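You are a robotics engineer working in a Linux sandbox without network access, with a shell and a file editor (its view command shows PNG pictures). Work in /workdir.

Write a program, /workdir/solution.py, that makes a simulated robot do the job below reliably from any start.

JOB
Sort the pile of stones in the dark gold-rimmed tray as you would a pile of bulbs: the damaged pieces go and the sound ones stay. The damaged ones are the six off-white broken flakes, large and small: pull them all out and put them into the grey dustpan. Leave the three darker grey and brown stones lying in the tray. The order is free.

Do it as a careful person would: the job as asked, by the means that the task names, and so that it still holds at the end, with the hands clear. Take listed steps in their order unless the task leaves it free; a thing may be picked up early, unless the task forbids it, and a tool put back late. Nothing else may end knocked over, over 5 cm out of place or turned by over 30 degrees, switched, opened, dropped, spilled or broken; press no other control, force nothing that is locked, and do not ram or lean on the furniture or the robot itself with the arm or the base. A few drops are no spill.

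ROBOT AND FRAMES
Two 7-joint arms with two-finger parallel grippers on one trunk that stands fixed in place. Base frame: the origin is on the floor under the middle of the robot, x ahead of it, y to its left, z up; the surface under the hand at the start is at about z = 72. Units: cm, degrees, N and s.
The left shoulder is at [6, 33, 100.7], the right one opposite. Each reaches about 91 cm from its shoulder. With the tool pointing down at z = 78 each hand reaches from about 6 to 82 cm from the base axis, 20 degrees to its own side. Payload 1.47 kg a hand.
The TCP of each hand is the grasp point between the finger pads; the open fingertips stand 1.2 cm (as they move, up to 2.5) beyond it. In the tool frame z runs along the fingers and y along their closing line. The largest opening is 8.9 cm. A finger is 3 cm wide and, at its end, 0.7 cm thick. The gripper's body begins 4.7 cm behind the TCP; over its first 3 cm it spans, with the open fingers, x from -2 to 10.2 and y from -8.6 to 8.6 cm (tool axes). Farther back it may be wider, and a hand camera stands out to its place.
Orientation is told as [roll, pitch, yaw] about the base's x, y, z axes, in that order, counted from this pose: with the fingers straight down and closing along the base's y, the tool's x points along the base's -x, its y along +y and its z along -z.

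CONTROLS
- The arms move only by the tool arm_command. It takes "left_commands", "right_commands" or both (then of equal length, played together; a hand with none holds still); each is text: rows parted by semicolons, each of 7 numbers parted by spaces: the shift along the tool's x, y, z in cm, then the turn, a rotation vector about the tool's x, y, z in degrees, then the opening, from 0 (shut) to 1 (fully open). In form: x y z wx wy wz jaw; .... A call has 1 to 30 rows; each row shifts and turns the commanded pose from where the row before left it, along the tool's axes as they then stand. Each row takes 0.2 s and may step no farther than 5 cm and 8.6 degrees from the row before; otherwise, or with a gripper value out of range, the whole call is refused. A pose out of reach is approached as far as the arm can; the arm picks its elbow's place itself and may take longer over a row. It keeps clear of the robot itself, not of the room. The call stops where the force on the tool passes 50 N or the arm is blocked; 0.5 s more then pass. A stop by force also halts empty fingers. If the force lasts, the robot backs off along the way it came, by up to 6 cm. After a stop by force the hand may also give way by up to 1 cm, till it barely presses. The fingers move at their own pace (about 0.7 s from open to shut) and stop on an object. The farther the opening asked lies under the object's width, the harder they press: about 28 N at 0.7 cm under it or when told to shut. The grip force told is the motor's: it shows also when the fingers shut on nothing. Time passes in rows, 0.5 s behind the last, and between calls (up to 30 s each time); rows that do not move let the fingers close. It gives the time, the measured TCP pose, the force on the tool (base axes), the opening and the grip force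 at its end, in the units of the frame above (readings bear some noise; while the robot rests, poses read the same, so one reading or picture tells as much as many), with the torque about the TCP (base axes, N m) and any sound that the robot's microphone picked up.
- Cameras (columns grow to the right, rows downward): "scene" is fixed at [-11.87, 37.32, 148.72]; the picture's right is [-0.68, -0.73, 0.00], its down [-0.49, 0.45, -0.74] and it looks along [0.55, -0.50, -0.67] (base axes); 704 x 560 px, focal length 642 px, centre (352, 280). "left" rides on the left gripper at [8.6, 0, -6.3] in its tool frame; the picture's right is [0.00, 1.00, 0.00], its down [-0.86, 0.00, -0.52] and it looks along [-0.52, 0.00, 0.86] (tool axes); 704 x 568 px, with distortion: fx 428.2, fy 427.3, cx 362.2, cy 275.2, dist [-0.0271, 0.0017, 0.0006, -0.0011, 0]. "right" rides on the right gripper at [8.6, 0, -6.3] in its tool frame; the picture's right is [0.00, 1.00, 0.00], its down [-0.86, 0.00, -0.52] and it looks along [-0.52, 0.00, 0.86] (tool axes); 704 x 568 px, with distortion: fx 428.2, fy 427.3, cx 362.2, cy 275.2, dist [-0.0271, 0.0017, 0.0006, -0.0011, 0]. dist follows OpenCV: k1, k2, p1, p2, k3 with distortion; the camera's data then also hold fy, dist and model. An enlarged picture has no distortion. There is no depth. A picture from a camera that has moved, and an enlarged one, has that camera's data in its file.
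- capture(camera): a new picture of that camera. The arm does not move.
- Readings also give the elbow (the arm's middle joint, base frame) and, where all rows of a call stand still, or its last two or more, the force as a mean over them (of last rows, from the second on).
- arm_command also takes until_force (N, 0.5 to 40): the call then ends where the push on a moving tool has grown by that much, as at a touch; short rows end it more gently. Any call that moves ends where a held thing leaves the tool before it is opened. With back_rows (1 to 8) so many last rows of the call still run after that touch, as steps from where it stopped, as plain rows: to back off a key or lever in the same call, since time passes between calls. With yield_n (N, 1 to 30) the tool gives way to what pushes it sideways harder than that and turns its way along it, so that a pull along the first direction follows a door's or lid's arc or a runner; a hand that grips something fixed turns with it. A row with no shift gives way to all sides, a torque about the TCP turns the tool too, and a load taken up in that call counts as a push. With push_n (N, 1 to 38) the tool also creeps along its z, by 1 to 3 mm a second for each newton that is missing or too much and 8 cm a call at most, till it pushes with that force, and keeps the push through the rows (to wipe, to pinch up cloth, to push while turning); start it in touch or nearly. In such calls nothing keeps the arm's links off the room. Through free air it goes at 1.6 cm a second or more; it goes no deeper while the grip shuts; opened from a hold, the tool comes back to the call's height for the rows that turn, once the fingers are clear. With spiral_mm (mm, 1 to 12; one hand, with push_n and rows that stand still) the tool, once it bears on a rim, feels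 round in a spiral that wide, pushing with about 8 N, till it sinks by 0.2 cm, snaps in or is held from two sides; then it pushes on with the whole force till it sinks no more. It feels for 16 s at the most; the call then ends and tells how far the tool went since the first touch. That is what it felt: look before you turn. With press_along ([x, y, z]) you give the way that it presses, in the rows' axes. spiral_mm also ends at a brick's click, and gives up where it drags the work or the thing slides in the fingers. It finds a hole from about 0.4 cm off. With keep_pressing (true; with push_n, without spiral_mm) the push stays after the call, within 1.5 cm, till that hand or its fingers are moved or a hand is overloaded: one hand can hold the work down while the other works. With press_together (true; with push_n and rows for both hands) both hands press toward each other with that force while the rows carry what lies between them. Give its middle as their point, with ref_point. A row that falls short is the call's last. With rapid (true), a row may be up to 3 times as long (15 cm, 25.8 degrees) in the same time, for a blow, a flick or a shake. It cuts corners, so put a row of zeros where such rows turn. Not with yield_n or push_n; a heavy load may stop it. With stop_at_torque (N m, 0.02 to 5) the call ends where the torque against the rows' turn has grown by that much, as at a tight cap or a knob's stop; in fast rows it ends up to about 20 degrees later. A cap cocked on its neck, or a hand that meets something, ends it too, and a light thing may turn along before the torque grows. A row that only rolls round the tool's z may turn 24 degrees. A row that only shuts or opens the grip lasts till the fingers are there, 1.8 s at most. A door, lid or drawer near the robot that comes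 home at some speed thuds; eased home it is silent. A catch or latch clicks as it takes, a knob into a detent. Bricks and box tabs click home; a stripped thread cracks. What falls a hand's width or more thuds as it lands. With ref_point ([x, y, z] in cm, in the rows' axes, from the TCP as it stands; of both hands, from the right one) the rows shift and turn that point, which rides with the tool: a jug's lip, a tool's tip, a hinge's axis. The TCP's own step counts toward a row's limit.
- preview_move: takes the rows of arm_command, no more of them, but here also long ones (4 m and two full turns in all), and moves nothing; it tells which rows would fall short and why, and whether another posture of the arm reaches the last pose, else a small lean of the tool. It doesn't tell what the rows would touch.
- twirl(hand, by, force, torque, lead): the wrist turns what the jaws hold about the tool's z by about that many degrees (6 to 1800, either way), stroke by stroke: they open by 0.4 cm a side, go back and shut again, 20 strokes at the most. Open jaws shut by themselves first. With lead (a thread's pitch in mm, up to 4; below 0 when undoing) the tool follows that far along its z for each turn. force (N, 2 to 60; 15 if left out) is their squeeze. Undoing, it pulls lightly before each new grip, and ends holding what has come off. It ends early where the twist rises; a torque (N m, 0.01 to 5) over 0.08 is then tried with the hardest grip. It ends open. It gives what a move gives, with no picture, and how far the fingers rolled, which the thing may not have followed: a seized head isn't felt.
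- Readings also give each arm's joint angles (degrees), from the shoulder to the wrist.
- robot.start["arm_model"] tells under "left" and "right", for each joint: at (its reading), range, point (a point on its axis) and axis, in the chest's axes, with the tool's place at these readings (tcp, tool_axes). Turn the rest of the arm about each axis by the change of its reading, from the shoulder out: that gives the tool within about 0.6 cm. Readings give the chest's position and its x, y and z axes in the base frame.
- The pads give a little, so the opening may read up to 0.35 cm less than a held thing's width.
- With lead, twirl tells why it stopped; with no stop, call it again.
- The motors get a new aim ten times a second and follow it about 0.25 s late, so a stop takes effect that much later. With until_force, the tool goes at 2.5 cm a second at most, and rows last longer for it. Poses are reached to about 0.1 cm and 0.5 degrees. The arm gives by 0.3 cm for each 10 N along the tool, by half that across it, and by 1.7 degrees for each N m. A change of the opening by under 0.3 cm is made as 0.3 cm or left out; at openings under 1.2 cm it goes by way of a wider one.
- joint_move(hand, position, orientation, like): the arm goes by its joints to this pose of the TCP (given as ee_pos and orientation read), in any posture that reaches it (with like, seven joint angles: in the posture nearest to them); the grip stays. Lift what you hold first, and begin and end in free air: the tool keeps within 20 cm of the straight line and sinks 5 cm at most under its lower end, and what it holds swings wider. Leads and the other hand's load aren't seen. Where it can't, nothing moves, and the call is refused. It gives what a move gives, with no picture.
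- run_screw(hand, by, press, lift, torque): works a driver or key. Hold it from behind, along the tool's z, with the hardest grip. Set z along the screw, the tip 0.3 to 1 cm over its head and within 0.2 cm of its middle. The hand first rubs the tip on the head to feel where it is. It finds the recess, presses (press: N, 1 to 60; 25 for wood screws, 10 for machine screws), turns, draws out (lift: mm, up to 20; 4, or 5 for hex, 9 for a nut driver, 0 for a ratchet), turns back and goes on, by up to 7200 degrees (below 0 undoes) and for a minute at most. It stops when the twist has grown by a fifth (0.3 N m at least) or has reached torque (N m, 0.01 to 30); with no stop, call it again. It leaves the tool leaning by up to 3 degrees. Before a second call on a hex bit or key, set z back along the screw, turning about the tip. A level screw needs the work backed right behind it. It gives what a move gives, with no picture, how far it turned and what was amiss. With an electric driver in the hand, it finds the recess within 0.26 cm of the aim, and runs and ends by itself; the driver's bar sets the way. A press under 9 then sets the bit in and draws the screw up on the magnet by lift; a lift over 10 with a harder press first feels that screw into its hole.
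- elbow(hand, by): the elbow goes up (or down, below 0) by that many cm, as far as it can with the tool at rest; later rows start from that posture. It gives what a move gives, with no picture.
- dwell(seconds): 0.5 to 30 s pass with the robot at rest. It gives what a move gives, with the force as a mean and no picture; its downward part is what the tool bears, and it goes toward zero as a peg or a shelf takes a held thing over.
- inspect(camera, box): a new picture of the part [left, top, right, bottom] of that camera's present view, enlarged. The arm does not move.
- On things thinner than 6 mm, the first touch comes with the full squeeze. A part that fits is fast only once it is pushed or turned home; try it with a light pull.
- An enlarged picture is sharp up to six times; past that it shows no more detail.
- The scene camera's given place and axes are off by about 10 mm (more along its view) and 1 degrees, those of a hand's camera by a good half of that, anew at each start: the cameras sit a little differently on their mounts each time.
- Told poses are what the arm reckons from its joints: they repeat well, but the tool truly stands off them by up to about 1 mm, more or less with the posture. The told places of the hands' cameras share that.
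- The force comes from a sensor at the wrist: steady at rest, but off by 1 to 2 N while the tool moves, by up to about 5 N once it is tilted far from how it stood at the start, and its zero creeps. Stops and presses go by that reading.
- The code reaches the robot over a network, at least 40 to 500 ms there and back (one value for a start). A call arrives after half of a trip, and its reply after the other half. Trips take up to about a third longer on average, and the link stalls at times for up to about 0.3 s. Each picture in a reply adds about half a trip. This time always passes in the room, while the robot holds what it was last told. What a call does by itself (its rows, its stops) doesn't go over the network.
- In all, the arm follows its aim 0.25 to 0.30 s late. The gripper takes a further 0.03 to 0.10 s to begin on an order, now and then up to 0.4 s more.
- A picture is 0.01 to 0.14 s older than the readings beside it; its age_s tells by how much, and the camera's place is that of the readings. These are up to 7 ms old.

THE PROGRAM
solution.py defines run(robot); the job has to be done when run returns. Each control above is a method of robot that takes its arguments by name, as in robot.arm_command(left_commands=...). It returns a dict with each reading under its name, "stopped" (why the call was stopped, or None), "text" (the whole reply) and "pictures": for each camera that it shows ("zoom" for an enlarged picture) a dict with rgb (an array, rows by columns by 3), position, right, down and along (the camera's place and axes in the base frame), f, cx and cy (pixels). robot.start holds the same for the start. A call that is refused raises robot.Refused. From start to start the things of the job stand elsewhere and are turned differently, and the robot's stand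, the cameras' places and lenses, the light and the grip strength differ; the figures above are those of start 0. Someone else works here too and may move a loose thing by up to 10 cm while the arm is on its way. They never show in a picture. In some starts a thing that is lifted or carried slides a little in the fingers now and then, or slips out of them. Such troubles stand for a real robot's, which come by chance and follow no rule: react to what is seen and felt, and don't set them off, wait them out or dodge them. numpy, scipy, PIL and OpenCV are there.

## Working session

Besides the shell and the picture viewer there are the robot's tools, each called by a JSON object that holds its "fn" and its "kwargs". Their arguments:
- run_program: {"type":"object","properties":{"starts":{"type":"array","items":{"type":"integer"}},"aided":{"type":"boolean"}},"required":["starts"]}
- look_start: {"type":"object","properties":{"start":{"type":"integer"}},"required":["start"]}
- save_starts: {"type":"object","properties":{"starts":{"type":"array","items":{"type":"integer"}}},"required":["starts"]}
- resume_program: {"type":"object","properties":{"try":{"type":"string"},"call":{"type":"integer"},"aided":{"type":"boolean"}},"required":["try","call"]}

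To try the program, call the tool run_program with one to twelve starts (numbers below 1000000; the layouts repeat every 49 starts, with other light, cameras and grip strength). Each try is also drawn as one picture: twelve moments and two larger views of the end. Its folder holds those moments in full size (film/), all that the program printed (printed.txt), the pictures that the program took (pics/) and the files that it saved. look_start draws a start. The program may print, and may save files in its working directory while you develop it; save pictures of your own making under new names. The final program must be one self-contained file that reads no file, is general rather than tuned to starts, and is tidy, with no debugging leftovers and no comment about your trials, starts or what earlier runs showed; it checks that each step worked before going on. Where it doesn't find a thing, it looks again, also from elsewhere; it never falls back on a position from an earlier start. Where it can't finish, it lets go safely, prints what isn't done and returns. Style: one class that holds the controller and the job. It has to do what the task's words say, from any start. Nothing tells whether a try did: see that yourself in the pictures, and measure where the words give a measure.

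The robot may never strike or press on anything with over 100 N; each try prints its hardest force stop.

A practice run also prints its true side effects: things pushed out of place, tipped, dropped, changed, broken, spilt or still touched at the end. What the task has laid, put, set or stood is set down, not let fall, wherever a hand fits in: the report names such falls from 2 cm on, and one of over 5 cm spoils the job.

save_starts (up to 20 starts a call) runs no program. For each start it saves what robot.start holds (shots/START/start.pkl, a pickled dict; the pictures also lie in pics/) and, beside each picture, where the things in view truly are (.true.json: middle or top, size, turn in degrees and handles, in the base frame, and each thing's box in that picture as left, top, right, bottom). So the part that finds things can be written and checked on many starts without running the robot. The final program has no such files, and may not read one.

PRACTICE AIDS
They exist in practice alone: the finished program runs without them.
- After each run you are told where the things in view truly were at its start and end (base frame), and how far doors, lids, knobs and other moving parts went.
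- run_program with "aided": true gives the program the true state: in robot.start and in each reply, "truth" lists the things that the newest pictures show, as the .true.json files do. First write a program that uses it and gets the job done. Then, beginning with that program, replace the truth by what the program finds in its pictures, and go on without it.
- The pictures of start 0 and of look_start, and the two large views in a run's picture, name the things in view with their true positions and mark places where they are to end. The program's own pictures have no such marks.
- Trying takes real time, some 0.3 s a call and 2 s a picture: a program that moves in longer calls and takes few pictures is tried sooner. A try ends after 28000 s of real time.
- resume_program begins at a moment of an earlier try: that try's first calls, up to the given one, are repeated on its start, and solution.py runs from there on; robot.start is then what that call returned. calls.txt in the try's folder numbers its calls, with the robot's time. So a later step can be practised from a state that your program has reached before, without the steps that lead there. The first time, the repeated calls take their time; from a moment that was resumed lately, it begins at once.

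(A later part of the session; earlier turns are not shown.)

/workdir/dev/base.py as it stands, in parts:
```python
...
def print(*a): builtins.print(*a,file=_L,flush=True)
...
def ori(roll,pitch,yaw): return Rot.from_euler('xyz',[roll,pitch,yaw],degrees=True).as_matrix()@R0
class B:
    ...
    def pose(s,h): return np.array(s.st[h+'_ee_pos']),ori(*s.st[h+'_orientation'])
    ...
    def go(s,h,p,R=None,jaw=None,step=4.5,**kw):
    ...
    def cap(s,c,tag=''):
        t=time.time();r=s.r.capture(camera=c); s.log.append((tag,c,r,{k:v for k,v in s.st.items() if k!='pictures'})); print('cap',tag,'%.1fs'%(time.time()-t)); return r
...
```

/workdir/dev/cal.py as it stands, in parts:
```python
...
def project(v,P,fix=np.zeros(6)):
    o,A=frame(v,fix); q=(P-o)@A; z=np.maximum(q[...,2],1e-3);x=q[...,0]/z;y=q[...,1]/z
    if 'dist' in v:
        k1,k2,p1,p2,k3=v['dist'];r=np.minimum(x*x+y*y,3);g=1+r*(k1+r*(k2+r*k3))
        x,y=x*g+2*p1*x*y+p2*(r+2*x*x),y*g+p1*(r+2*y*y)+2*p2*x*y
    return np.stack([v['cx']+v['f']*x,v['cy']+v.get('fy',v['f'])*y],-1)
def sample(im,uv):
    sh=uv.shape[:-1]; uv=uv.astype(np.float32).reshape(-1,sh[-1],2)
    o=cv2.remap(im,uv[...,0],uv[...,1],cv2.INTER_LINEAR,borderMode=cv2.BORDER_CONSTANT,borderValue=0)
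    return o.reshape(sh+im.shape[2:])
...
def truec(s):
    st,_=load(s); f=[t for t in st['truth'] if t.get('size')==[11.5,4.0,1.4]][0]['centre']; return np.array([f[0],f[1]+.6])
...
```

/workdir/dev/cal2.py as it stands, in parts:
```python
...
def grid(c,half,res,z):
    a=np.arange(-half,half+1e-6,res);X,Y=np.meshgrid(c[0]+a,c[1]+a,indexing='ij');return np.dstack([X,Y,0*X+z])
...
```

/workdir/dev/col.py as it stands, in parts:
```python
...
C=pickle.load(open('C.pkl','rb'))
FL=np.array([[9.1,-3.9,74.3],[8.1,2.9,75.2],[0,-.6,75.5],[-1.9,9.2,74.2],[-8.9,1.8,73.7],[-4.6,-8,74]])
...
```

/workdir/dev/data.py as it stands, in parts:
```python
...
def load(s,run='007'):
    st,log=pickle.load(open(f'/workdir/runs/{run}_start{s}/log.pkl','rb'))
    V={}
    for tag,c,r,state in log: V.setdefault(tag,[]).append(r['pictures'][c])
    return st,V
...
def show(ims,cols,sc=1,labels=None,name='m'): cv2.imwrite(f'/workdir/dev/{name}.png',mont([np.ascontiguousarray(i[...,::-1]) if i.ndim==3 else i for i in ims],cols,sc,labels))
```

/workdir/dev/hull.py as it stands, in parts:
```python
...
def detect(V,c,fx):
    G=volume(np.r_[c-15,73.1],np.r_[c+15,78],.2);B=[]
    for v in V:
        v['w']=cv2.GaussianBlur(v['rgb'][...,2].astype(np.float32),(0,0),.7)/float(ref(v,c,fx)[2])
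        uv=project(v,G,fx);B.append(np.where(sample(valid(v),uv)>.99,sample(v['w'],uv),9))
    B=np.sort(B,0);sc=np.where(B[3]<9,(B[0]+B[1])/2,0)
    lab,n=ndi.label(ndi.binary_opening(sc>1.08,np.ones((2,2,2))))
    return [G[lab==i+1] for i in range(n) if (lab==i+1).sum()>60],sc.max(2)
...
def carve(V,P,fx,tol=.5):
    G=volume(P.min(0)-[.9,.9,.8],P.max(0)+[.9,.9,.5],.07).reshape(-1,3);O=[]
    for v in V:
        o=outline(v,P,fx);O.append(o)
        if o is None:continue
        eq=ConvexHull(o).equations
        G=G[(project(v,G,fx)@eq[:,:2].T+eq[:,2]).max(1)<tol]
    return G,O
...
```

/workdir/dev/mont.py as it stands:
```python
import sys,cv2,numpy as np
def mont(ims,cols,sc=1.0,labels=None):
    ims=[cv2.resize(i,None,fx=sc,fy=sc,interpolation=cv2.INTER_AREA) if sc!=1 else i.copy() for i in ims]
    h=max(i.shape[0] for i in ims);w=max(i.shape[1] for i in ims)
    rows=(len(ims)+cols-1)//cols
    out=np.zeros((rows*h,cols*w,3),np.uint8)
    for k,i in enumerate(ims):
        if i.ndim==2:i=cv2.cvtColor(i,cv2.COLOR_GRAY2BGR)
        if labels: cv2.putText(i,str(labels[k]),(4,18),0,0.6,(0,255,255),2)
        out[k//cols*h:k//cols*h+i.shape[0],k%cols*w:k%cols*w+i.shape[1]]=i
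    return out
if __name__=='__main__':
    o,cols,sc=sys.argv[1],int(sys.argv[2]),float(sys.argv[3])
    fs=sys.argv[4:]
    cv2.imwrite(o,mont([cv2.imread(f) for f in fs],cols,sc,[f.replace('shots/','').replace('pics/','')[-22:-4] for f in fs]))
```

```bash
cd /workdir/dev && cat data.py stats.py cal.py cal2.py col.py hull.py
```

```text
import pickle,glob,numpy as np,cv2,sys
sys.path.insert(0,'/workdir/dev')
from mont import mont
def load(s,run='007'):
    st,log=pickle.load(open(f'/workdir/runs/{run}_start{s}/log.pkl','rb'))
    V={}
    for tag,c,r,state in log: V.setdefault(tag,[]).append(r['pictures'][c])
    return st,V
S=[1,2,5,7,8,13,15,20,27,35]
def show(ims,cols,sc=1,labels=None,name='m'): cv2.imwrite(f'/workdir/dev/{name}.png',mont([np.ascontiguousarray(i[...,::-1]) if i.ndim==3 else i for i in ims],cols,sc,labels))
import json,pickle,numpy as np,glob
def truth(s):
    T={}
    for c in ['scene','left','right']:
        for t in json.load(open(f'/workdir/shots/{s}/pics/000_{c}.true.json'))['things']:
            T[(t['name'],str(t.get('centre',t.get('top'))))]=t
    return list(T.values())
if __name__=='__main__':
  for s in range(60):
    T=truth(s); d=pickle.load(open(f'shots/{s}/start.pkl','rb'))
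    tr=[t for t in T if t['name']=='plain tray' and 'centre' in t and t['centre'][2]<75 and abs(t['centre'][1])<40][0]; dp=[t for t in T if t['name']=='dustpan'][0]
    print(s,len(T),'tray',tr['centre'],tr['yaw'],'pan',dp['centre'],dp['yaw'],'L',d['left_ee_pos'],'R',d['right_ee_pos'],'cam',d['pictures']['scene']['position'].round(0),d['pictures']['scene']['f'])
    for t in T:
        if t is not tr and t is not dp and t['name'] not in('plaster chip','stone','brick chip') or 'size' not in t: print('     ',{k:v for k,v in t.items() if k!='box'})
from data import *
from scipy.spatial.transform import Rotation as Rot
from scipy.optimize import least_squares
from scipy import ndimage as ndi
import json
def frame(v,fix=np.zeros(6)):
    A=np.stack([v['right'],v['down'],v['along']],1)
    return v['position']+A@fix[:3],A@Rot.from_rotvec(fix[3:]).as_matrix()
def project(v,P,fix=np.zeros(6)):
    o,A=frame(v,fix); q=(P-o)@A; z=np.maximum(q[...,2],1e-3);x=q[...,0]/z;y=q[...,1]/z
    if 'dist' in v:
        k1,k2,p1,p2,k3=v['dist'];r=np.minimum(x*x+y*y,3);g=1+r*(k1+r*(k2+r*k3))
        x,y=x*g+2*p1*x*y+p2*(r+2*x*x),y*g+p1*(r+2*y*y)+2*p2*x*y
    return np.stack([v['cx']+v['f']*x,v['cy']+v.get('fy',v['f'])*y],-1)
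def sample(im,uv):
    sh=uv.shape[:-1]; uv=uv.astype(np.float32).reshape(-1,sh[-1],2)
    o=cv2.remap(im,uv[...,0],uv[...,1],cv2.INTER_LINEAR,borderMode=cv2.BORDER_CONSTANT,borderValue=0)
    return o.reshape(sh+im.shape[2:])
def valid(v):
    m=np.zeros(v['rgb'].shape[:2],np.uint8);m[2:-2,2:-2]=1
    for sg in(-1,1):
        poly=np.array([[170,360],[270,360],[400,568],[150,568],[150,440]]);poly=np.c_[362+sg*poly[:,0],poly[:,1]]
        cv2.fillPoly(m,[poly.astype(np.int32)],0)
    return m.astype(np.float32)
def truec(s):
    st,_=load(s); f=[t for t in st['truth'] if t.get('size')==[11.5,4.0,1.4]][0]['centre']; return np.array([f[0],f[1]+.6])
ang=np.radians(np.arange(0,360,2.));U=np.c_[np.cos(ang),np.sin(ang),0*ang]
def edges(v,c,R,fix,span):
    ring=project(v,c+R*U,fix); out=project(v,c+(R+.1)*U,fix)-ring
    t=np.roll(ring,-1,0)-np.roll(ring,1,0);n=np.c_[t[:,1],-t[:,0]];n/=np.linalg.norm(n,axis=1)[:,None];n*=np.sign((n*out).sum(1))[:,None]
    d=np.arange(-span-4,span+4.01,.5)
    uv=ring[:,None]+d[None,:,None]*n[:,None]
    ok=sample(valid(v),uv).min(1)>.99
    rgb=sample(v['rgb'].astype(np.float32),uv)
    gold=(rgb[...,0]-rgb[...,2]*1.25)
    g=-ndi.gaussian_filter1d(gold,2,axis=1,order=1);g[:,:8]=0;g[:,-8:]=0
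    k=g.argmax(1).clip(1,len(d)-2);i=np.arange(len(k));a,b,cc=g[i,k-1],g[i,k],g[i,k+1]
    off=d[k]+.5*.5*(a-cc)/np.minimum(a-2*b+cc,-1e-6)
    ok&=b>1.5
    return ok,ring+off[:,None]*n,n
def calibrate(V,c0,free=True):
    x=np.r_[np.zeros(6),c0,76.0,16.1]
    for span in(30,8,3):
        E=[edges(v,x[6:9],x[9],x[:6],span) for v in V]
        def res(x):
            r=[((project(v,x[6:9]+x[9]*U,x[:6])-p)*n).sum(1)[ok] for v,(ok,p,n) in zip(V,E)]
            return np.concatenate(r+[x[:3]/.5,x[3:6]/.01,(x[8:]-[76,16.1])*(.1 if free else 100)])
        o=least_squares(res,x,loss='soft_l1',f_scale=.5,x_scale=[1,1,1,.02,.02,.02,1,1,1,1]);x=o.x
    return x,np.median(np.abs(o.fun)),len(o.fun)
if __name__=='__main__':
    np.set_printoptions(suppress=True,precision=2,linewidth=200)
    for s in S:
        st,V=load(s);c=truec(s)
        for free in (True,False):
            x,e,n=calibrate(V['tray'],c+[.5,-.5],free)
            print(s,x[:3],np.degrees(x[3:6]),x[6:8]-c,x[8:],round(e,2),n)
from cal import *
import time
def ground(v,uv,z,fix=np.zeros(6)):
    o,A=frame(v,fix)
    K=np.array([[v['f'],0,v['cx']],[0,v.get('fy',v['f']),v['cy']],[0,0,1]])
    n=cv2.undistortPoints(uv.reshape(-1,1,2).astype(float),K,np.array(v.get('dist',np.zeros(5)))).reshape(-1,2)
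    d=np.c_[n,np.ones(len(n))]@A.T
    return o+d*((z-o[2])/d[:,2])[:,None]
def grid(c,half,res,z):
    a=np.arange(-half,half+1e-6,res);X,Y=np.meshgrid(c[0]+a,c[1]+a,indexing='ij');return np.dstack([X,Y,0*X+z])
def ties(V,c,fixes,search,res=.2,h=14):
    G=grid(c,36,res,72.);O=[]
    for v,fx in zip(V,fixes):
        uv=project(v,G,fx);m=valid(v)
        cv2.fillConvexPoly(m,cv2.convexHull(project(v,np.r_[np.r_[c,76]+17*U,np.r_[c,72]+15*U],fx).clip(-3000,3000).astype(np.int32)),0)
        m=sample(m,uv)>.99; m&=np.linalg.norm(G-v['position'],axis=2)<2.0*(v['position'][2]-72)
        g=np.log(sample(cv2.GaussianBlur(v['rgb'].astype(np.float32).mean(2),(0,0),.8),uv)+10)
        g=cv2.GaussianBlur(g,(0,0),.8)-cv2.GaussianBlur(g,(0,0),3)
        O.append((g,ndi.minimum_filter(m,2*h+9,mode='constant')))
    T=[]
    for a in range(len(V)):
        for b in range(a+1,len(V)):
            P=[];Q=[];ok=O[a][1]&O[b][1];e=h+search
            for i in range(e,len(G)-e,h):
                for j in range(e,len(G)-e,h):
                    if not ok[i,j]:continue
                    s=cv2.matchTemplate(O[b][0][i-e:i+e+1,j-e:j+e+1],O[a][0][i-h:i+h+1,j-h:j+h+1],cv2.TM_CCOEFF_NORMED)
                    p,q=np.unravel_index(s.argmax(),s.shape)
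                    if s[p,q]<.75 or min(p,q)<1 or max(p,q)>=2*search:continue
                    w=s[p-1:p+2,q-1:q+2];g=np.array([w[2,1]-w[0,1],w[1,2]-w[1,0]])/2;x=(w[2,2]+w[0,0]-w[0,2]-w[2,0])/4
                    H=-np.array([[w[2,1]+w[0,1]-2*w[1,1],x],[x,w[1,2]+w[1,0]-2*w[1,1]]])
                    if np.linalg.eigvalsh(H)[0]<.03:continue
                    d=np.array([p,q])-search+np.linalg.solve(H,g)
                    P.append(G[i,j]);Q.append(G[i,j]+np.r_[d*res,0])
            if P:T.append((a,b,project(V[a],np.array(P),fixes[a]),project(V[b],np.array(Q),fixes[b])))
    return T
def calib(V,c,verbose=False):
    x=np.zeros(6)
    for search in(14,3):
        T=ties(V,c,[x]*len(V),search)
        def res(x,F=None):
            F=F if F is not None else [x]*len(V)
            return np.concatenate([(ground(V[a],p,72,F[a])-ground(V[b],q,72,F[b]))[:,:2].ravel()/.05 for a,b,p,q in T]+[x[:3]/.2,x[3:]/.004])
        o=least_squares(res,x,loss='soft_l1',x_scale=[1,1,1,.02,.02,.02]);x=o.x
    e=np.median(np.abs(o.fun))*.5
    sc=np.array([.02]*3+[.0005]*3)
    o2=least_squares(lambda y:np.r_[res(y[:6],y[:6]+y[6:].reshape(-1,6)*sc),y[6:]],np.r_[x,np.zeros(6*len(V))],loss='soft_l1',x_scale=[1,1,1,.02,.02,.02]+[30]*6*len(V))
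    F=o2.x[:6]+o2.x[6:].reshape(-1,6)*sc
    if verbose:
        print(x[:3],np.degrees(x[3:]),'n',len(o.fun)//2,'med mm %.2f'%e,' perview %.2f'%(np.median(np.abs(o2.fun))*.5),o2.x[:3],np.degrees(o2.x[3:6]),'sd',(F-o2.x[:6])[:,:3].std().round(3),np.degrees((F-o2.x[:6])[:,3:].std()).round(2))
    return x,F
if __name__=='__main__':
    np.set_printoptions(suppress=True,precision=2,linewidth=200)
    C={}
    for s in S:
        st,V=load(s);c=truec(s);t=time.time();print(s,end=' ')
        calib(V['tray'],c,True);print('  ',end='')
        C[s]=calib(V['tray']+[st['pictures']['right']]+V['pan'],c,True)
    print(time.time()-t)
    pickle.dump(C,open('C.pkl','wb'))
from cal2 import *
np.set_printoptions(suppress=True,precision=2,linewidth=200)
C=pickle.load(open('C.pkl','rb'))
FL=np.array([[9.1,-3.9,74.3],[8.1,2.9,75.2],[0,-.6,75.5],[-1.9,9.2,74.2],[-8.9,1.8,73.7],[-4.6,-8,74]])
def ref(v,c,fx):
    uv=project(v,np.stack([np.r_[c,76]+r*U for r in(18,19,20,21)]),fx);ok=sample(valid(v),uv)>.99
    return np.median(sample(v['rgb'],uv)[ok],0)
if __name__=='__main__':
  ims=[]
  for s in S:
    st,V=load(s);c=truec(s);fx=C[s][0]
    for k in (0,2,4):
        v=V['tray'][k];r=ref(v,c,fx);im=cv2.blur(v['rgb'],(5,5))
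        P=np.r_[FL+[0,0,.4],[[6.5,4,74.4],[3,-8,73.1]]]+np.r_[c,0]
        col=sample(im,project(v,P[None],fx))[0]/r
        if s in(1,2,8,13,20,35):print(s,k,r,'B',col[:,2],'B/R',col[:,2]/col[:,0])
    if s in(2,13):
      for k in range(7):
        v=V['tray'][k]
        ims.append(sample(v['rgb'],project(v,grid(c+[7,0],8,.06,74.4),fx)))
      for k in range(7):
        v=V['tray'][k]
        ims.append(sample(v['rgb'],project(v,grid(c+[-6,-3],9,.0675,73.9),fx)))
  show(ims,7)
from col import *
def volume(lo,hi,res):
    ax=[np.arange(a,b,res) for a,b in zip(lo,hi)]
    return np.stack(np.meshgrid(*ax,indexing='ij'),-1).astype(np.float32)
def detect(V,c,fx):
    G=volume(np.r_[c-15,73.1],np.r_[c+15,78],.2);B=[]
    for v in V:
        v['w']=cv2.GaussianBlur(v['rgb'][...,2].astype(np.float32),(0,0),.7)/float(ref(v,c,fx)[2])
        uv=project(v,G,fx);B.append(np.where(sample(valid(v),uv)>.99,sample(v['w'],uv),9))
    B=np.sort(B,0);sc=np.where(B[3]<9,(B[0]+B[1])/2,0)
    lab,n=ndi.label(ndi.binary_opening(sc>1.08,np.ones((2,2,2))))
    return [G[lab==i+1] for i in range(n) if (lab==i+1).sum()>60],sc.max(2)
def outline(v,P,fx):
    uv=project(v,P,fx);core=np.zeros(v['w'].shape,np.uint8)
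    if (sample(valid(v),uv[None])<.99).any():return None
    cv2.fillConvexPoly(core,cv2.convexHull(np.round(uv).astype(np.int32)),1)
    ppc=v['f']/((P.mean(0)-v['position'])@v['along'])
    d=cv2.distanceTransform(1-core,cv2.DIST_L2,3)/ppc
    lev=np.median(v['w'][core>0]);ring=v['w'][(d>.3)&(d<.8)]
    bg=np.percentile(ring[ring<lev*.75],80) if (ring<lev*.75).any() else lev*.6
    th=max(bg+.25*(lev-bg),.55*lev)
    m=((v['w']>th)&(d<.9)).astype(np.uint8)
    m=cv2.morphologyEx(m,cv2.MORPH_OPEN,np.ones((3,3),np.uint8))
    lab,n=ndi.label(m);m=lab==np.bincount(lab[(core>0)&(m>0)]).argmax()
    return cv2.convexHull(np.argwhere(m)[:,::-1].astype(np.float32))[:,0]
from scipy.spatial import ConvexHull
def carve(V,P,fx,tol=.5):
    G=volume(P.min(0)-[.9,.9,.8],P.max(0)+[.9,.9,.5],.07).reshape(-1,3);O=[]
    for v in V:
        o=outline(v,P,fx);O.append(o)
        if o is None:continue
        eq=ConvexHull(o).equations
        G=G[(project(v,G,fx)@eq[:,:2].T+eq[:,2]).max(1)<tol]
    return G,O
if __name__=='__main__':
  ims=[];tops=[];E={i:[] for i in range(6)};H={}
  for s in S:
    st,V=load(s);c=truec(s);fx=C[s][0];V=V['tray'];t=time.time()
    F,top=detect(V,c,fx);tops.append((top*140).clip(0,255).astype(np.uint8))
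    print(s,[len(f) for f in F],end=' ')
    for P in F:
        i=np.linalg.norm(FL[:,:2]+c-P.mean(0)[:2],axis=1).argmin()
        G,O=carve(V,P,fx);G=G-np.r_[c,0];H[s,i]=G
        e=[]
        for u in U[::5]:
            d=G@u;e.append(G[d>d.max()-.08].mean(0))
        E[i].append(e)
        if s in(13,):
            for v,o in zip(V,O):
                m=project(v,P.mean(0),fx);M=np.array([[2,0,130-2*m[0]],[0,2,100-2*m[1]]]);im=cv2.warpAffine(v['rgb'],M,(260,200))
                if o is not None:cv2.polylines(im,[np.round(o*2+M[:,2]).astype(np.int32)],1,(255,0,0))
                ims.append(im)
    print(round(time.time()-t,1))
  pickle.dump(H,open('H.pkl','wb'))
  show(ims,7)
  P=[]
  for i in range(6):
    e=np.array(E[i]);im=np.full((520,620,3),255,np.uint8);k=42 if i==2 else 62
    f=lambda p:np.round((p[...,[1,0]]-FL[i,[1,0]])*k+[310,260]).astype(np.int32)
    for a in e:cv2.polylines(im,[f(a)],1,(0,0,255))
    m=np.median(e,0);last=None
    for p,sd in zip(m,e.std(0)):
        if last is None or np.linalg.norm(p-last)>.5: cv2.putText(im,'%.2f~%.2f'%(p[2],sd[2]),tuple(f(p)-[40,0]),0,.5,(0,0,0));last=p
    cv2.putText(im,'%d  (right=+y, down=+x)'%i,(5,20),0,.6,(255,0,0));cv2.circle(im,(310,260),3,(255,0,0));P.append(im)
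  show(P,3,name='m2')
```

View /workdir/start0/pics/000_scene.png

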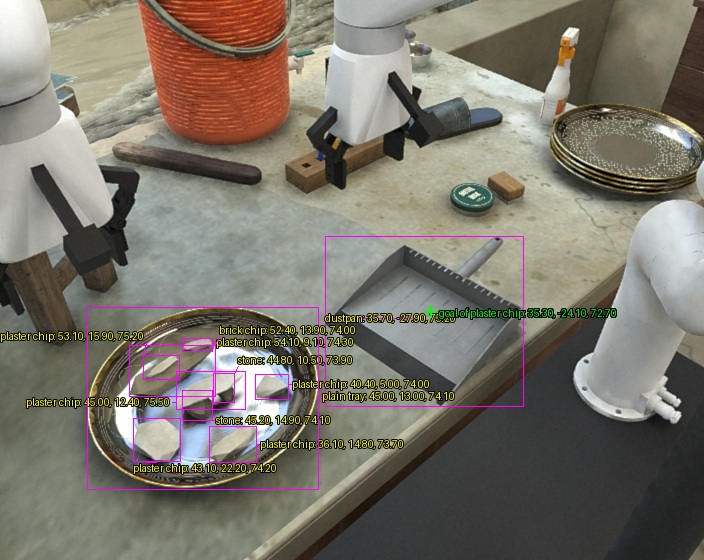

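View /workdir/dev/m2.png

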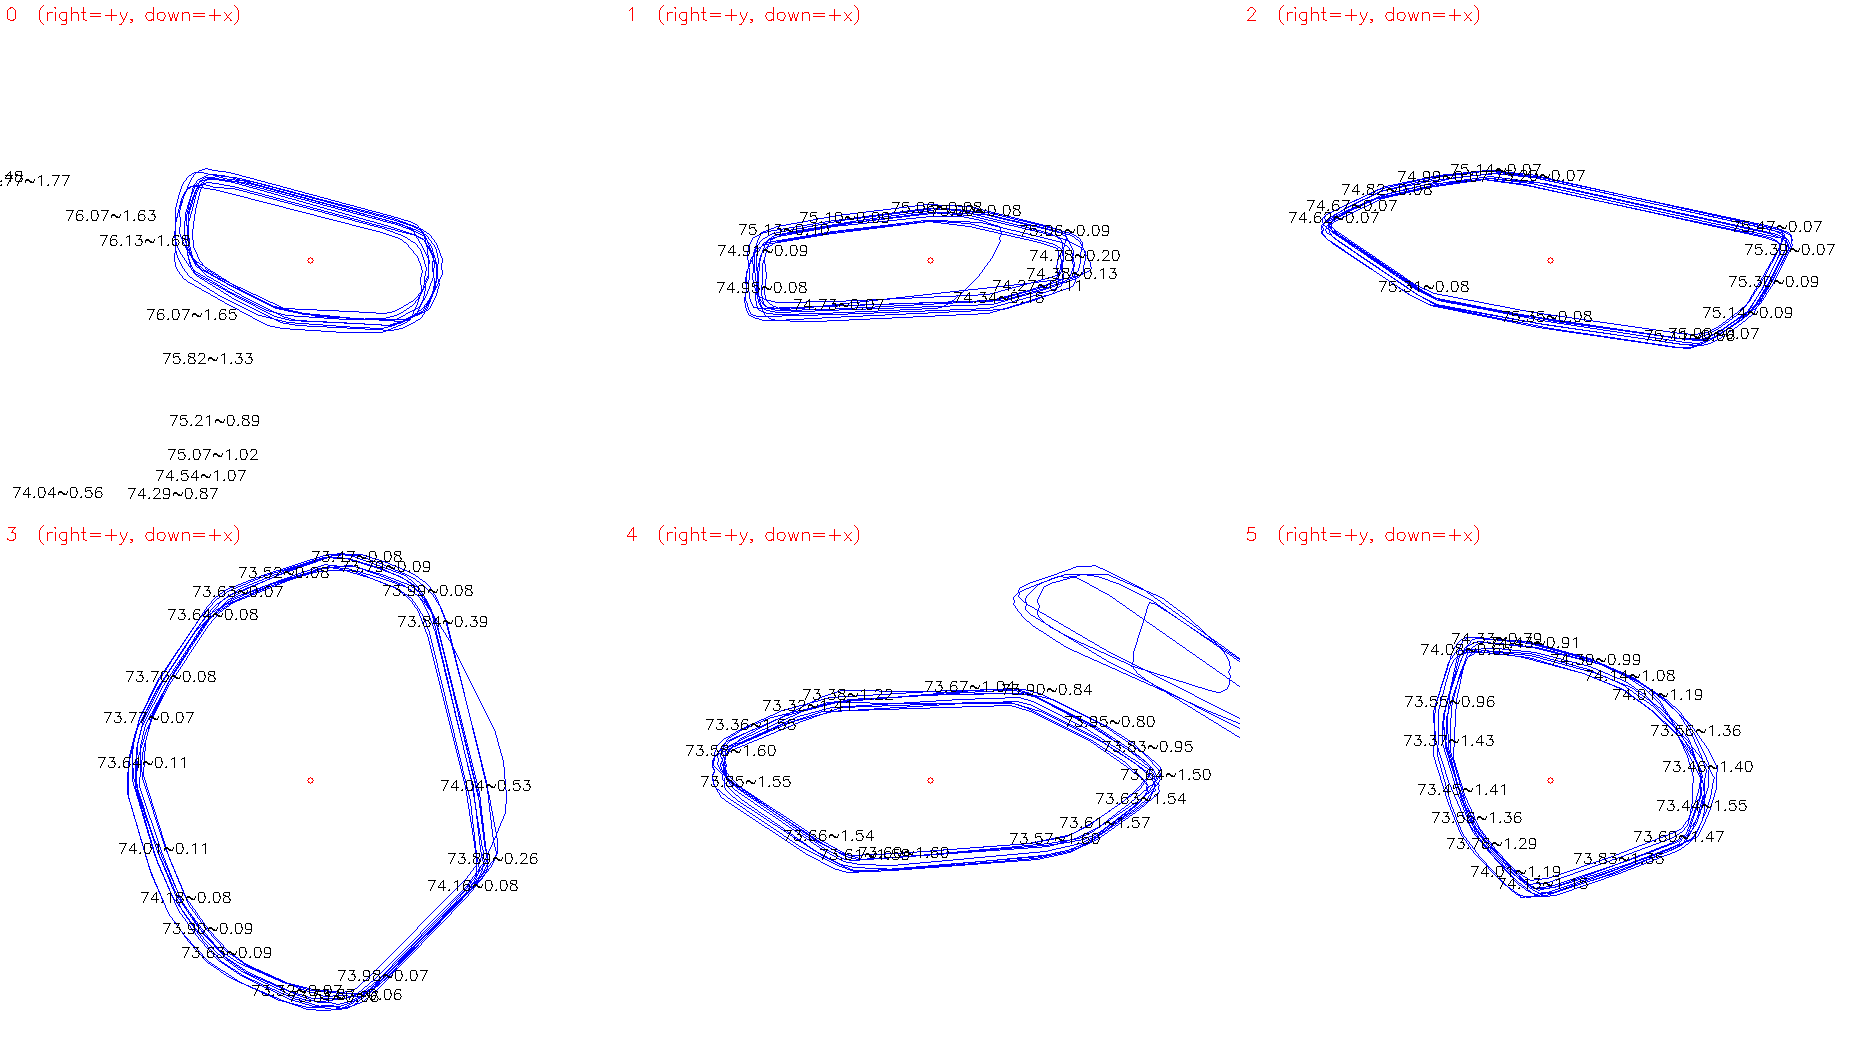

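```bash
cd /workdir/dev && python -c "
from data import *
st,V=load(13)
show([v['rgb'] for v in V['tray']]+[v['rgb'] for v in V['pan']]+[np.pad(V['scene'][0]['rgb'],((0,8),(0,0),(0,0)))],4,.6)
"
```

```text
(no output)
```

View /workdir/dev/m.png

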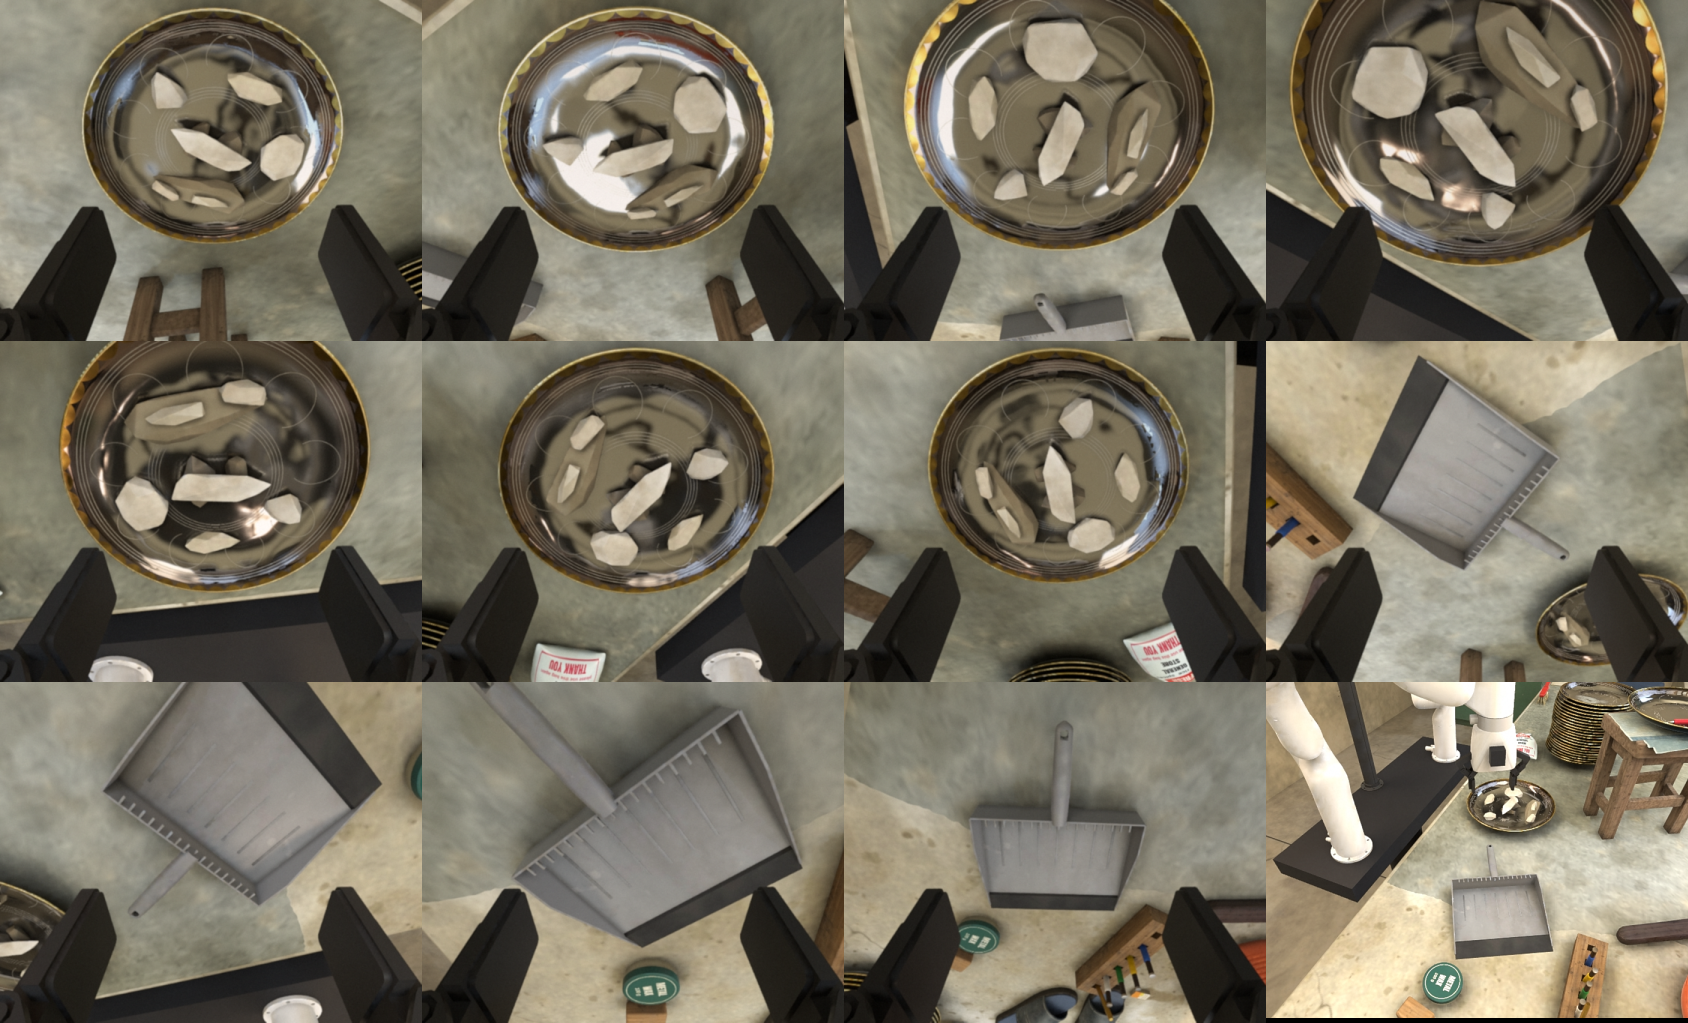

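```bash
cd /workdir/dev && cat > t1.py <<'E'
from col import *
s=13
st,V=load(s);c=truec(s);fx=C[s][0];ims=[]
for k in (2,3,4,5):
    v=V['tray'][k];G=grid(c+[7.5,0],9,.025,73.7)[120:600]
    im=sample(v['rgb'],project(v,G,fx));im=(im*1.4).clip(0,255).astype(np.uint8)
    for x in range(2,14):
        for y in range(-8,9):
            p=(int((y+9)/.025),int((x+1.5)/.025-120));cv2.circle(im,p,2 if (x%5==0 and y%5==0) else 1,(255,0,0) if x%5==0 or y%5==0 else (0,255,0),-1)
    print(k,v['position']-np.r_[c,0]);ims.append(im)
show(ims,2)
E
python t1.py
```

```text
2 [ -2.62  13.4  100.33]
3 [ 8.09  8.43 96.27]
4 [ 13.46  -1.89 100.32]
5 [  8.7  -14.03 102.33]
```

View /workdir/dev/m.png

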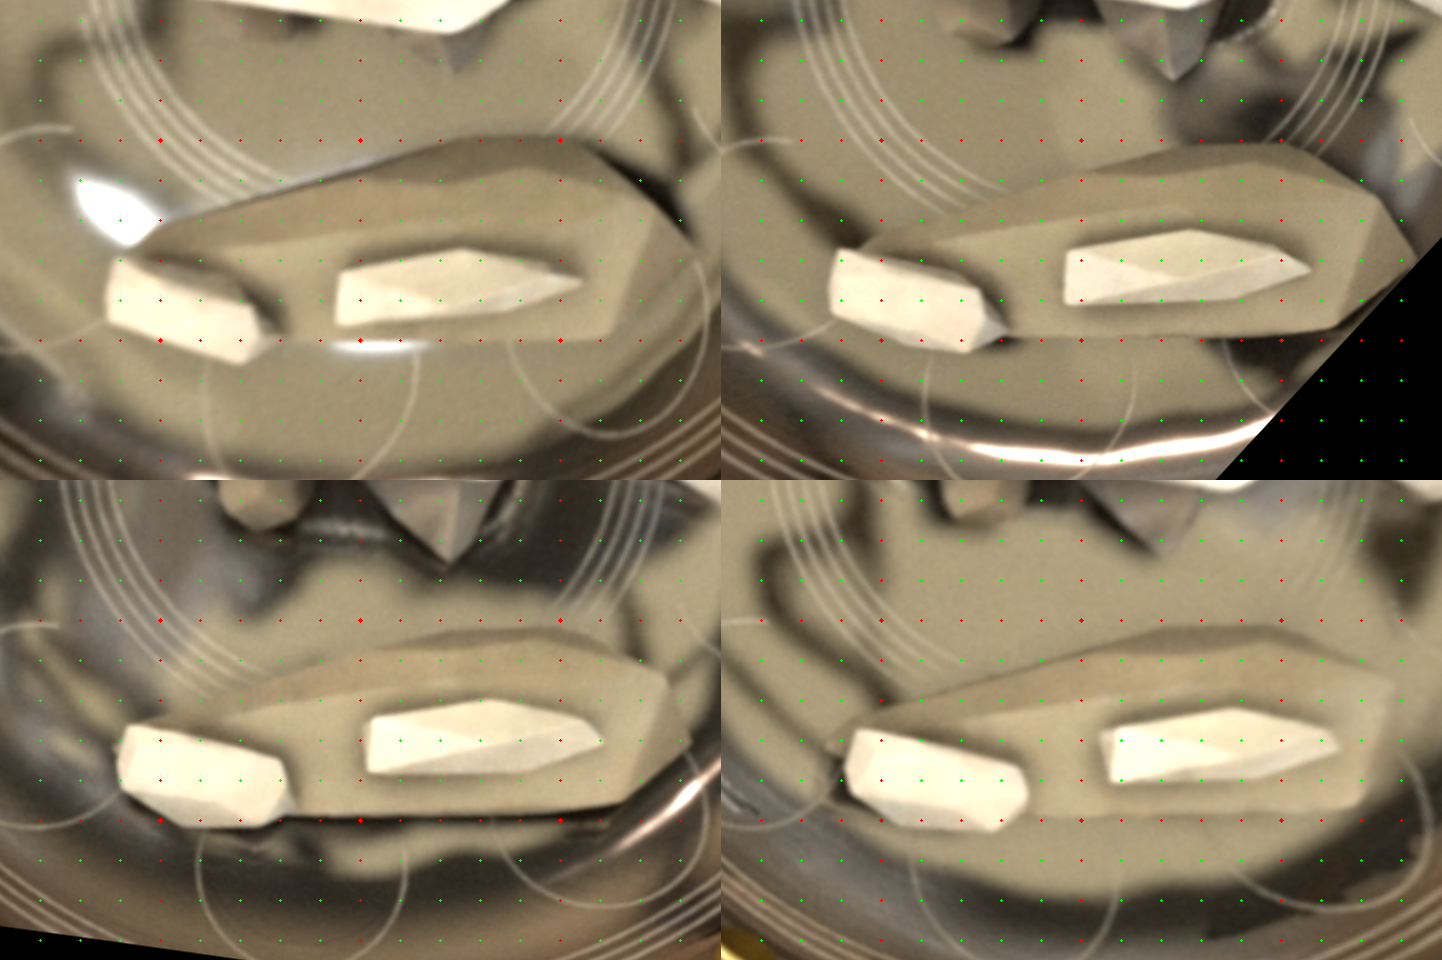

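```bash
cd /workdir/dev && cat > t2.py <<'E'
from hull import *
H={}
for s in S:
    st,V=load(s);c=truec(s);fx=C[s][0];V=V['tray']
    F,top=detect(V,c,fx)
    for i in range(6):
        P=min(F,key=lambda P:np.linalg.norm(FL[i,:2]+c-P.mean(0)[:2]))
        G,O=carve(V,P,fx);H[s,i]=G-np.r_[c,0]
pickle.dump(H,open('H.pkl','wb'))
for i in range(6):
    E=[]
    for s in S:
        G=H[s,i];e=[]
        for u in U[::10]:
            d=G@u;e.append(G[d>d.max()-.08].mean(0))
        E.append(e)
        w,v=np.linalg.eigh(np.cov(G.T));n=v[:,0]*np.sign(v[2,0])
        e=np.array(e);pl=np.linalg.lstsq(np.c_[e[:,:2]-e[:,:2].mean(0),np.ones(len(e))],e[:,2],rcond=None)[0]
        if s in(1,2,13):print(i,s,G.mean(0),n,pl,G[:,2].min(),G[:,2].max())
    if i in(0,3):print(np.median(E,0))
E
python t2.py; python - <<'E'
import json
for t in json.load(open('/workdir/shots/0/pics/000_scene.true.json'))['things']: print(t)
E
```

```text
0 1 [ 9.19 -4.23 74.18] [ 0.81 -0.33  0.49] [-0.39  0.22 74.31] 72.29999542236328 76.01000213623047
0 2 [ 8.98 -4.04 74.23] [ 0.79 -0.32  0.53] [-0.34  0.22 74.35] 72.3699951171875 75.93999481201172
0 13 [ 9.07 -4.07 74.29] [ 0.8  -0.33  0.51] [-0.4   0.23 74.37] 72.5 76.13999938964844
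[[10.09 -3.16 73.91]
 [10.07 -2.43 74.23]
 [ 9.93 -2.18 74.26]
 [ 9.76 -2.03 74.38]
 [ 9.45 -1.9  74.62]
 [ 9.13 -1.91 74.82]
 [ 8.88 -1.99 74.9 ]
 [ 8.71 -2.09 74.91]
 [ 8.51 -2.57 74.9 ]
 [ 7.79 -5.42 74.33]
 [ 7.77 -5.59 74.25]
 [ 7.84 -5.74 74.2 ]
 [ 7.96 -5.79 74.17]
 [ 8.35 -5.91 74.17]
 [ 8.87 -5.91 74.13]
 [ 9.1  -5.82 74.11]
 [ 9.31 -5.68 74.04]
 [ 9.95 -4.47 73.49]]
1 1 [ 8.33  2.25 74.83] [0.91 0.08 0.4 ] [-0.39 -0.08 74.83] 73.0999984741211 76.52999877929688
1 2 [ 8.12  2.46 74.87] [0.91 0.08 0.41] [-0.27 -0.06 74.82] 73.29999542236328 76.44999694824219
1 13 [ 8.2   2.04 74.95] [0.92 0.12 0.36] [-0.26 -0.01 75.03] 73.16999816894531 76.52999877929688
2 1 [-0.   -0.35 75.16] [ 0.99 -0.14  0.03] [-0.06  0.06 75.06] 72.29999542236328 78.38999938964844
2 2 [-0.16 -0.15 75.13] [ 0.99 -0.15  0.01] [-0.05  0.06 75.07] 72.29999542236328 78.38999938964844
2 13 [-0.04 -0.23 75.09] [-0.99  0.15  0.01] [-0.04  0.06 75.07] 72.29999542236328 78.38999938964844
3 1 [-1.73  9.08 74.29] [-0.05  0.75  0.66] [ 0.02  0.05 73.73] 72.29999542236328 78.38999938964844
3 2 [-1.9   9.22 74.25] [-0.05  0.72  0.69] [ 0.01  0.08 73.78] 72.29999542236328 78.38999938964844
3 13 [-1.79  9.17 74.34] [-0.06  0.78  0.63] [-0.    0.04 73.78] 72.29999542236328 78.38999938964844
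[[ 1.67  9.48 73.51]
 [ 1.63  9.84 73.87]
 [ 1.32 10.27 73.98]
 [-0.46 11.99 74.04]
 [-0.66 12.05 73.86]
 [-1.74 11.92 74.04]
 [-4.65 11.11 73.89]
 [-4.96 10.93 74.03]
 [-5.28 10.31 73.79]
 [-5.42  9.64 73.38]
 [-5.17  8.67 73.52]
 [-4.71  7.69 73.63]
 [-3.5   6.85 73.7 ]
 [-2.43  6.4  73.69]
 [-1.81  6.38 73.6 ]
 [ 0.07  7.09 74.18]
 [ 0.96  7.74 73.63]
 [ 1.57  8.88 73.32]]
4 1 [-8.82  1.82 73.73] [-0.92  0.01  0.39] [ 0.06  0.01 73.58] 72.29999542236328 76.22000122070312
4 2 [-8.96  2.   73.69] [-0.92  0.    0.4 ] [ 0.02  0.01 73.59] 72.29999542236328 76.01000213623047
4 13 [-8.82  2.   73.75] [-0.94  0.01  0.33] [ 0.02  0.01 73.63] 72.29999542236328 76.29000091552734
5 1 [-4.78 -7.89 73.93] [ 0.85 -0.51  0.14] [-0.04 -0.11 73.78] 72.29999542236328 76.8499984741211
5 2 [-4.92 -7.7  73.94] [ 0.85 -0.51  0.14] [-0.05 -0.09 73.83] 72.29999542236328 76.77999877929688
5 13 [-4.79 -7.75 74.02] [ 0.79 -0.58  0.2 ] [-0.05 -0.04 73.86] 72.29999542236328 76.98999786376953
{'name': 'plaster chip', 'centre': [54.1, 9.1, 74.3], 'size': [4.5, 2.5, 1.2], 'yaw': -99.0, 'tilt': 24, 'foot_top_z': [72.9, 75.8], 'box': [182, 338, 212, 351]}
{'name': 'dustpan', 'centre': [35.7, -27.9, 75.2], 'size': [34.3, 24.5, 6.4], 'yaw': 96.0, 'tilt': 0, 'foot_top_z': [72.0, 78.4], 'handles': [[36.9, -39.7, 76.9]], 'box': [325, 236, 523, 406]}
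{'name': 'plaster chip', 'centre': [53.1, 15.9, 75.2], 'size': [6.0, 1.8, 1.0], 'yaw': -90.0, 'tilt': 4, 'foot_top_z': [74.6, 75.7], 'box': [143, 355, 179, 379]}
{'name': 'plaster chip', 'centre': [45.0, 12.4, 75.5], 'size': [11.5, 4.0, 1.4], 'yaw': -93.0, 'tilt': 9, 'foot_top_z': [74.1, 77.0], 'box': [176, 371, 245, 409]}
{'name': 'plaster chip', 'centre': [43.1, 22.2, 74.2], 'size': [7.5, 6.2, 2.0], 'yaw': 0.0, 'tilt': 2, 'foot_top_z': [73.1, 75.3], 'box': [133, 418, 180, 461]}
{'name': 'plaster chip', 'centre': [36.1, 14.8, 73.7], 'size': [7.5, 3.0, 1.2], 'yaw': -90.0, 'tilt': 0, 'foot_top_z': [73.1, 74.3], 'box': [209, 426, 256, 462]}
{'name': 'plaster chip', 'centre': [40.4, 5.0, 74.0], 'size': [4.0, 5.0, 1.6], 'yaw': -30.0, 'tilt': 5, 'foot_top_z': [73.0, 75.1], 'box': [255, 374, 288, 399]}
{'name': 'stone', 'centre': [45.2, 14.9, 74.1], 'size': [6.5, 4.0, 2.0], 'yaw': 0.0, 'tilt': 0, 'foot_top_z': [73.1, 75.1], 'box': [182, 390, 212, 420]}
{'name': 'stone', 'centre': [44.8, 10.5, 73.9], 'size': [5.5, 2.5, 1.6], 'yaw': 0.0, 'tilt': 0, 'foot_top_z': [73.1, 74.7], 'box': [213, 373, 234, 402]}
{'name': 'plain tray', 'centre': [45.0, 13.0, 74.1], 'size': [32.2, 32.2, 4.2], 'yaw': -90.0, 'tilt': 0, 'foot_top_z': [72.0, 76.2], 'box': [87, 307, 318, 489]}
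{'name': 'brick chip', 'centre': [52.4, 13.9, 74.0], 'size': [15.0, 5.0, 1.6], 'yaw': -90.0, 'tilt': 7, 'foot_top_z': [72.8, 75.2], 'box': [129, 345, 215, 396]}
```

```bash
cd /workdir && cat > dev/exp1.py <<'E'
import json
H=pickle.load(open('/workdir/dev/E.pkl','rb'))
def ext(g): return np.sqrt(5.5**2-(g/2-.93)**2)-2.95
SZ=[[4.5,2.5,1.2],[6.0,1.8,1.0],[11.5,4.0,1.4],[7.5,6.2,2.0],[7.5,3.0,1.2],[4.0,5.0,1.6]]
def which(robot):
    P=json.load(open('/workdir/dev/starts.json'))
    return int(np.argmin([np.linalg.norm(np.array(p)-robot.start['pictures']['scene']['position']) for p in P]))
def run(robot):
    b=B(robot);h='right';go=b.go
    T=robot.start['truth'];n=which(robot)
    f=[t for t in T if t.get('size')==[11.5,4.0,1.4]][0]['centre']; c=np.array([f[0],f[1]+.6,0.])
    go('left',[26,50,112],ori(0,0,0))
    S=np.array([6,-33.]);az=np.degrees(np.arctan2(*(c[:2]-S)[::-1]))
    try:
        b.st=robot.joint_move(hand=h,position=[c[0]-6,c[1]-8,98],orientation=[0,0,-170],like=[az,20,0,95,0,68,az-10]);print(b.st['text'][:700])
    except robot.Refused as e: builtins.print('refused',e)
    def tr(i):
        t=[t for t in b.st['truth'] if t.get('size')==SZ[i]]
        return (np.round(np.array(t[0]['centre'])-c,1).tolist(),t[0]['yaw'],t[0]['tilt']) if t else None
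    for i,a,sx,sy,clear,sq,off in json.load(open('/workdir/dev/var.json'))[str(n)]:
        E=H[i]+c
        nz=np.array([-sx,-sy,1.]);nz/=np.linalg.norm(nz)
        yaw=a-90
        yaw=(yaw+260)%180-260
        y=np.array([-np.sin(np.radians(yaw)),np.cos(np.radians(yaw)),0]);y[2]=sx*y[0]+sy*y[1];y/=np.linalg.norm(y)
        R=np.stack([np.cross(y,-nz),y,-nz],1)
        q=E@R;w=np.ptp(q[:,1]);m=R@np.array([(q[:,0].max()+q[:,0].min())/2+off,(q[:,1].max()+q[:,1].min())/2,q[:,2].mean()])
        g=min(8.89,w+clear)
        go(h,m+nz*ext(g)+[0,0,6],R,g/8.89)
        p=m+nz*(ext(g)+1.2);go(h,p,R);err=np.linalg.norm(b.pose(h)[0]-p)
        go(h,m+nz*(ext(g)-2),R,step=.15,until_force=2)
        st=b.st;p=b.pose(h)[0];depth=-(p-m)@nz+ext(g)
        F=st[h+'_contact_force'];Tq=np.round(np.array(st[h+'_wrist_torque'])@R,3)
        p=p+nz*max(0,ext(w)-ext(g)-.05)
        go(h,p,R,max(0,w-sq)/8.89);go(h,p,R);F2=b.st[h+'_contact_force'];g0=b.st[h+'_finger_gap'];gf=b.st[h+'_grasp_force']
        go(h,p+nz*3,R,step=.5);g1=b.st[h+'_finger_gap']
        b.st=robot.dwell(seconds=10);g2=b.st[h+'_finger_gap'];r=b.cap(h,'held');b.st['truth']=r['truth']
        builtins.print(i,(a,sx,sy,clear,sq,off),'w %.2f err %.1f depth %.2f'%(w,err,depth),F,Tq,'F2',F2[2],'gf',gf,'gaps',g0,g1,g2,tr(i))
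        go(h,p+nz*.2,R,step=.3,until_force=3);go(h,b.pose(h)[0],R,g/8.89);go(h,p+nz*6,R)
E
cat dev/base.py dev/exp1.py > solution.py
cd dev && python - <<'E'
from col import *
import json
H=pickle.load(open('H.pkl','rb'));O={}
for i in range(6):
    E=[]
    for s in S:
        G=H[s,i];e=[]
        for u in U[::5]:
            d=G@u;e.append(G[d>d.max()-.08].mean(0))
        E.append(e)
    O[i]=np.median(E,0)
pickle.dump(O,open('E.pkl','wb'))
json.dump([pickle.load(open(f'/workdir/shots/{s}/start.pkl','rb'))['pictures']['scene']['position'].tolist() for s in range(49)],open('starts.json','w'))
V={0:[(0,-13,-.39,.22,1.0,9,0),(3,0,0,0,1.0,9,0),(4,3,-.06,0,1.0,9,0)],
1:[(0,-13,-.25,.12,1.0,9,0),(3,-15,0,0,1.0,9,0),(4,3,0,0,.8,9,0)],
2:[(0,77,-.39,.22,1.0,9,0),(3,45,.04,.04,1.0,9,0),(4,3,-.1,0,1.4,9,0)],
3:[(0,-13,-.39,.22,1.4,.6,0),(3,105,-.03,.12,1.0,9,0),(4,3,-.06,0,1.0,.6,0)],
4:[(0,77,0,.1,1.0,9,0),(3,135,-.07,.07,1.0,9,0),(4,90,0,0,1.0,9,0)],
6:[(0,-13,-.5,.22,1.0,9,0),(3,0,0,0,1.0,.6,0),(1,0,-.3,-.06,1.0,9,0)]}
json.dump(V,open('var.json','w'))
E
```

```text
(no output)
```

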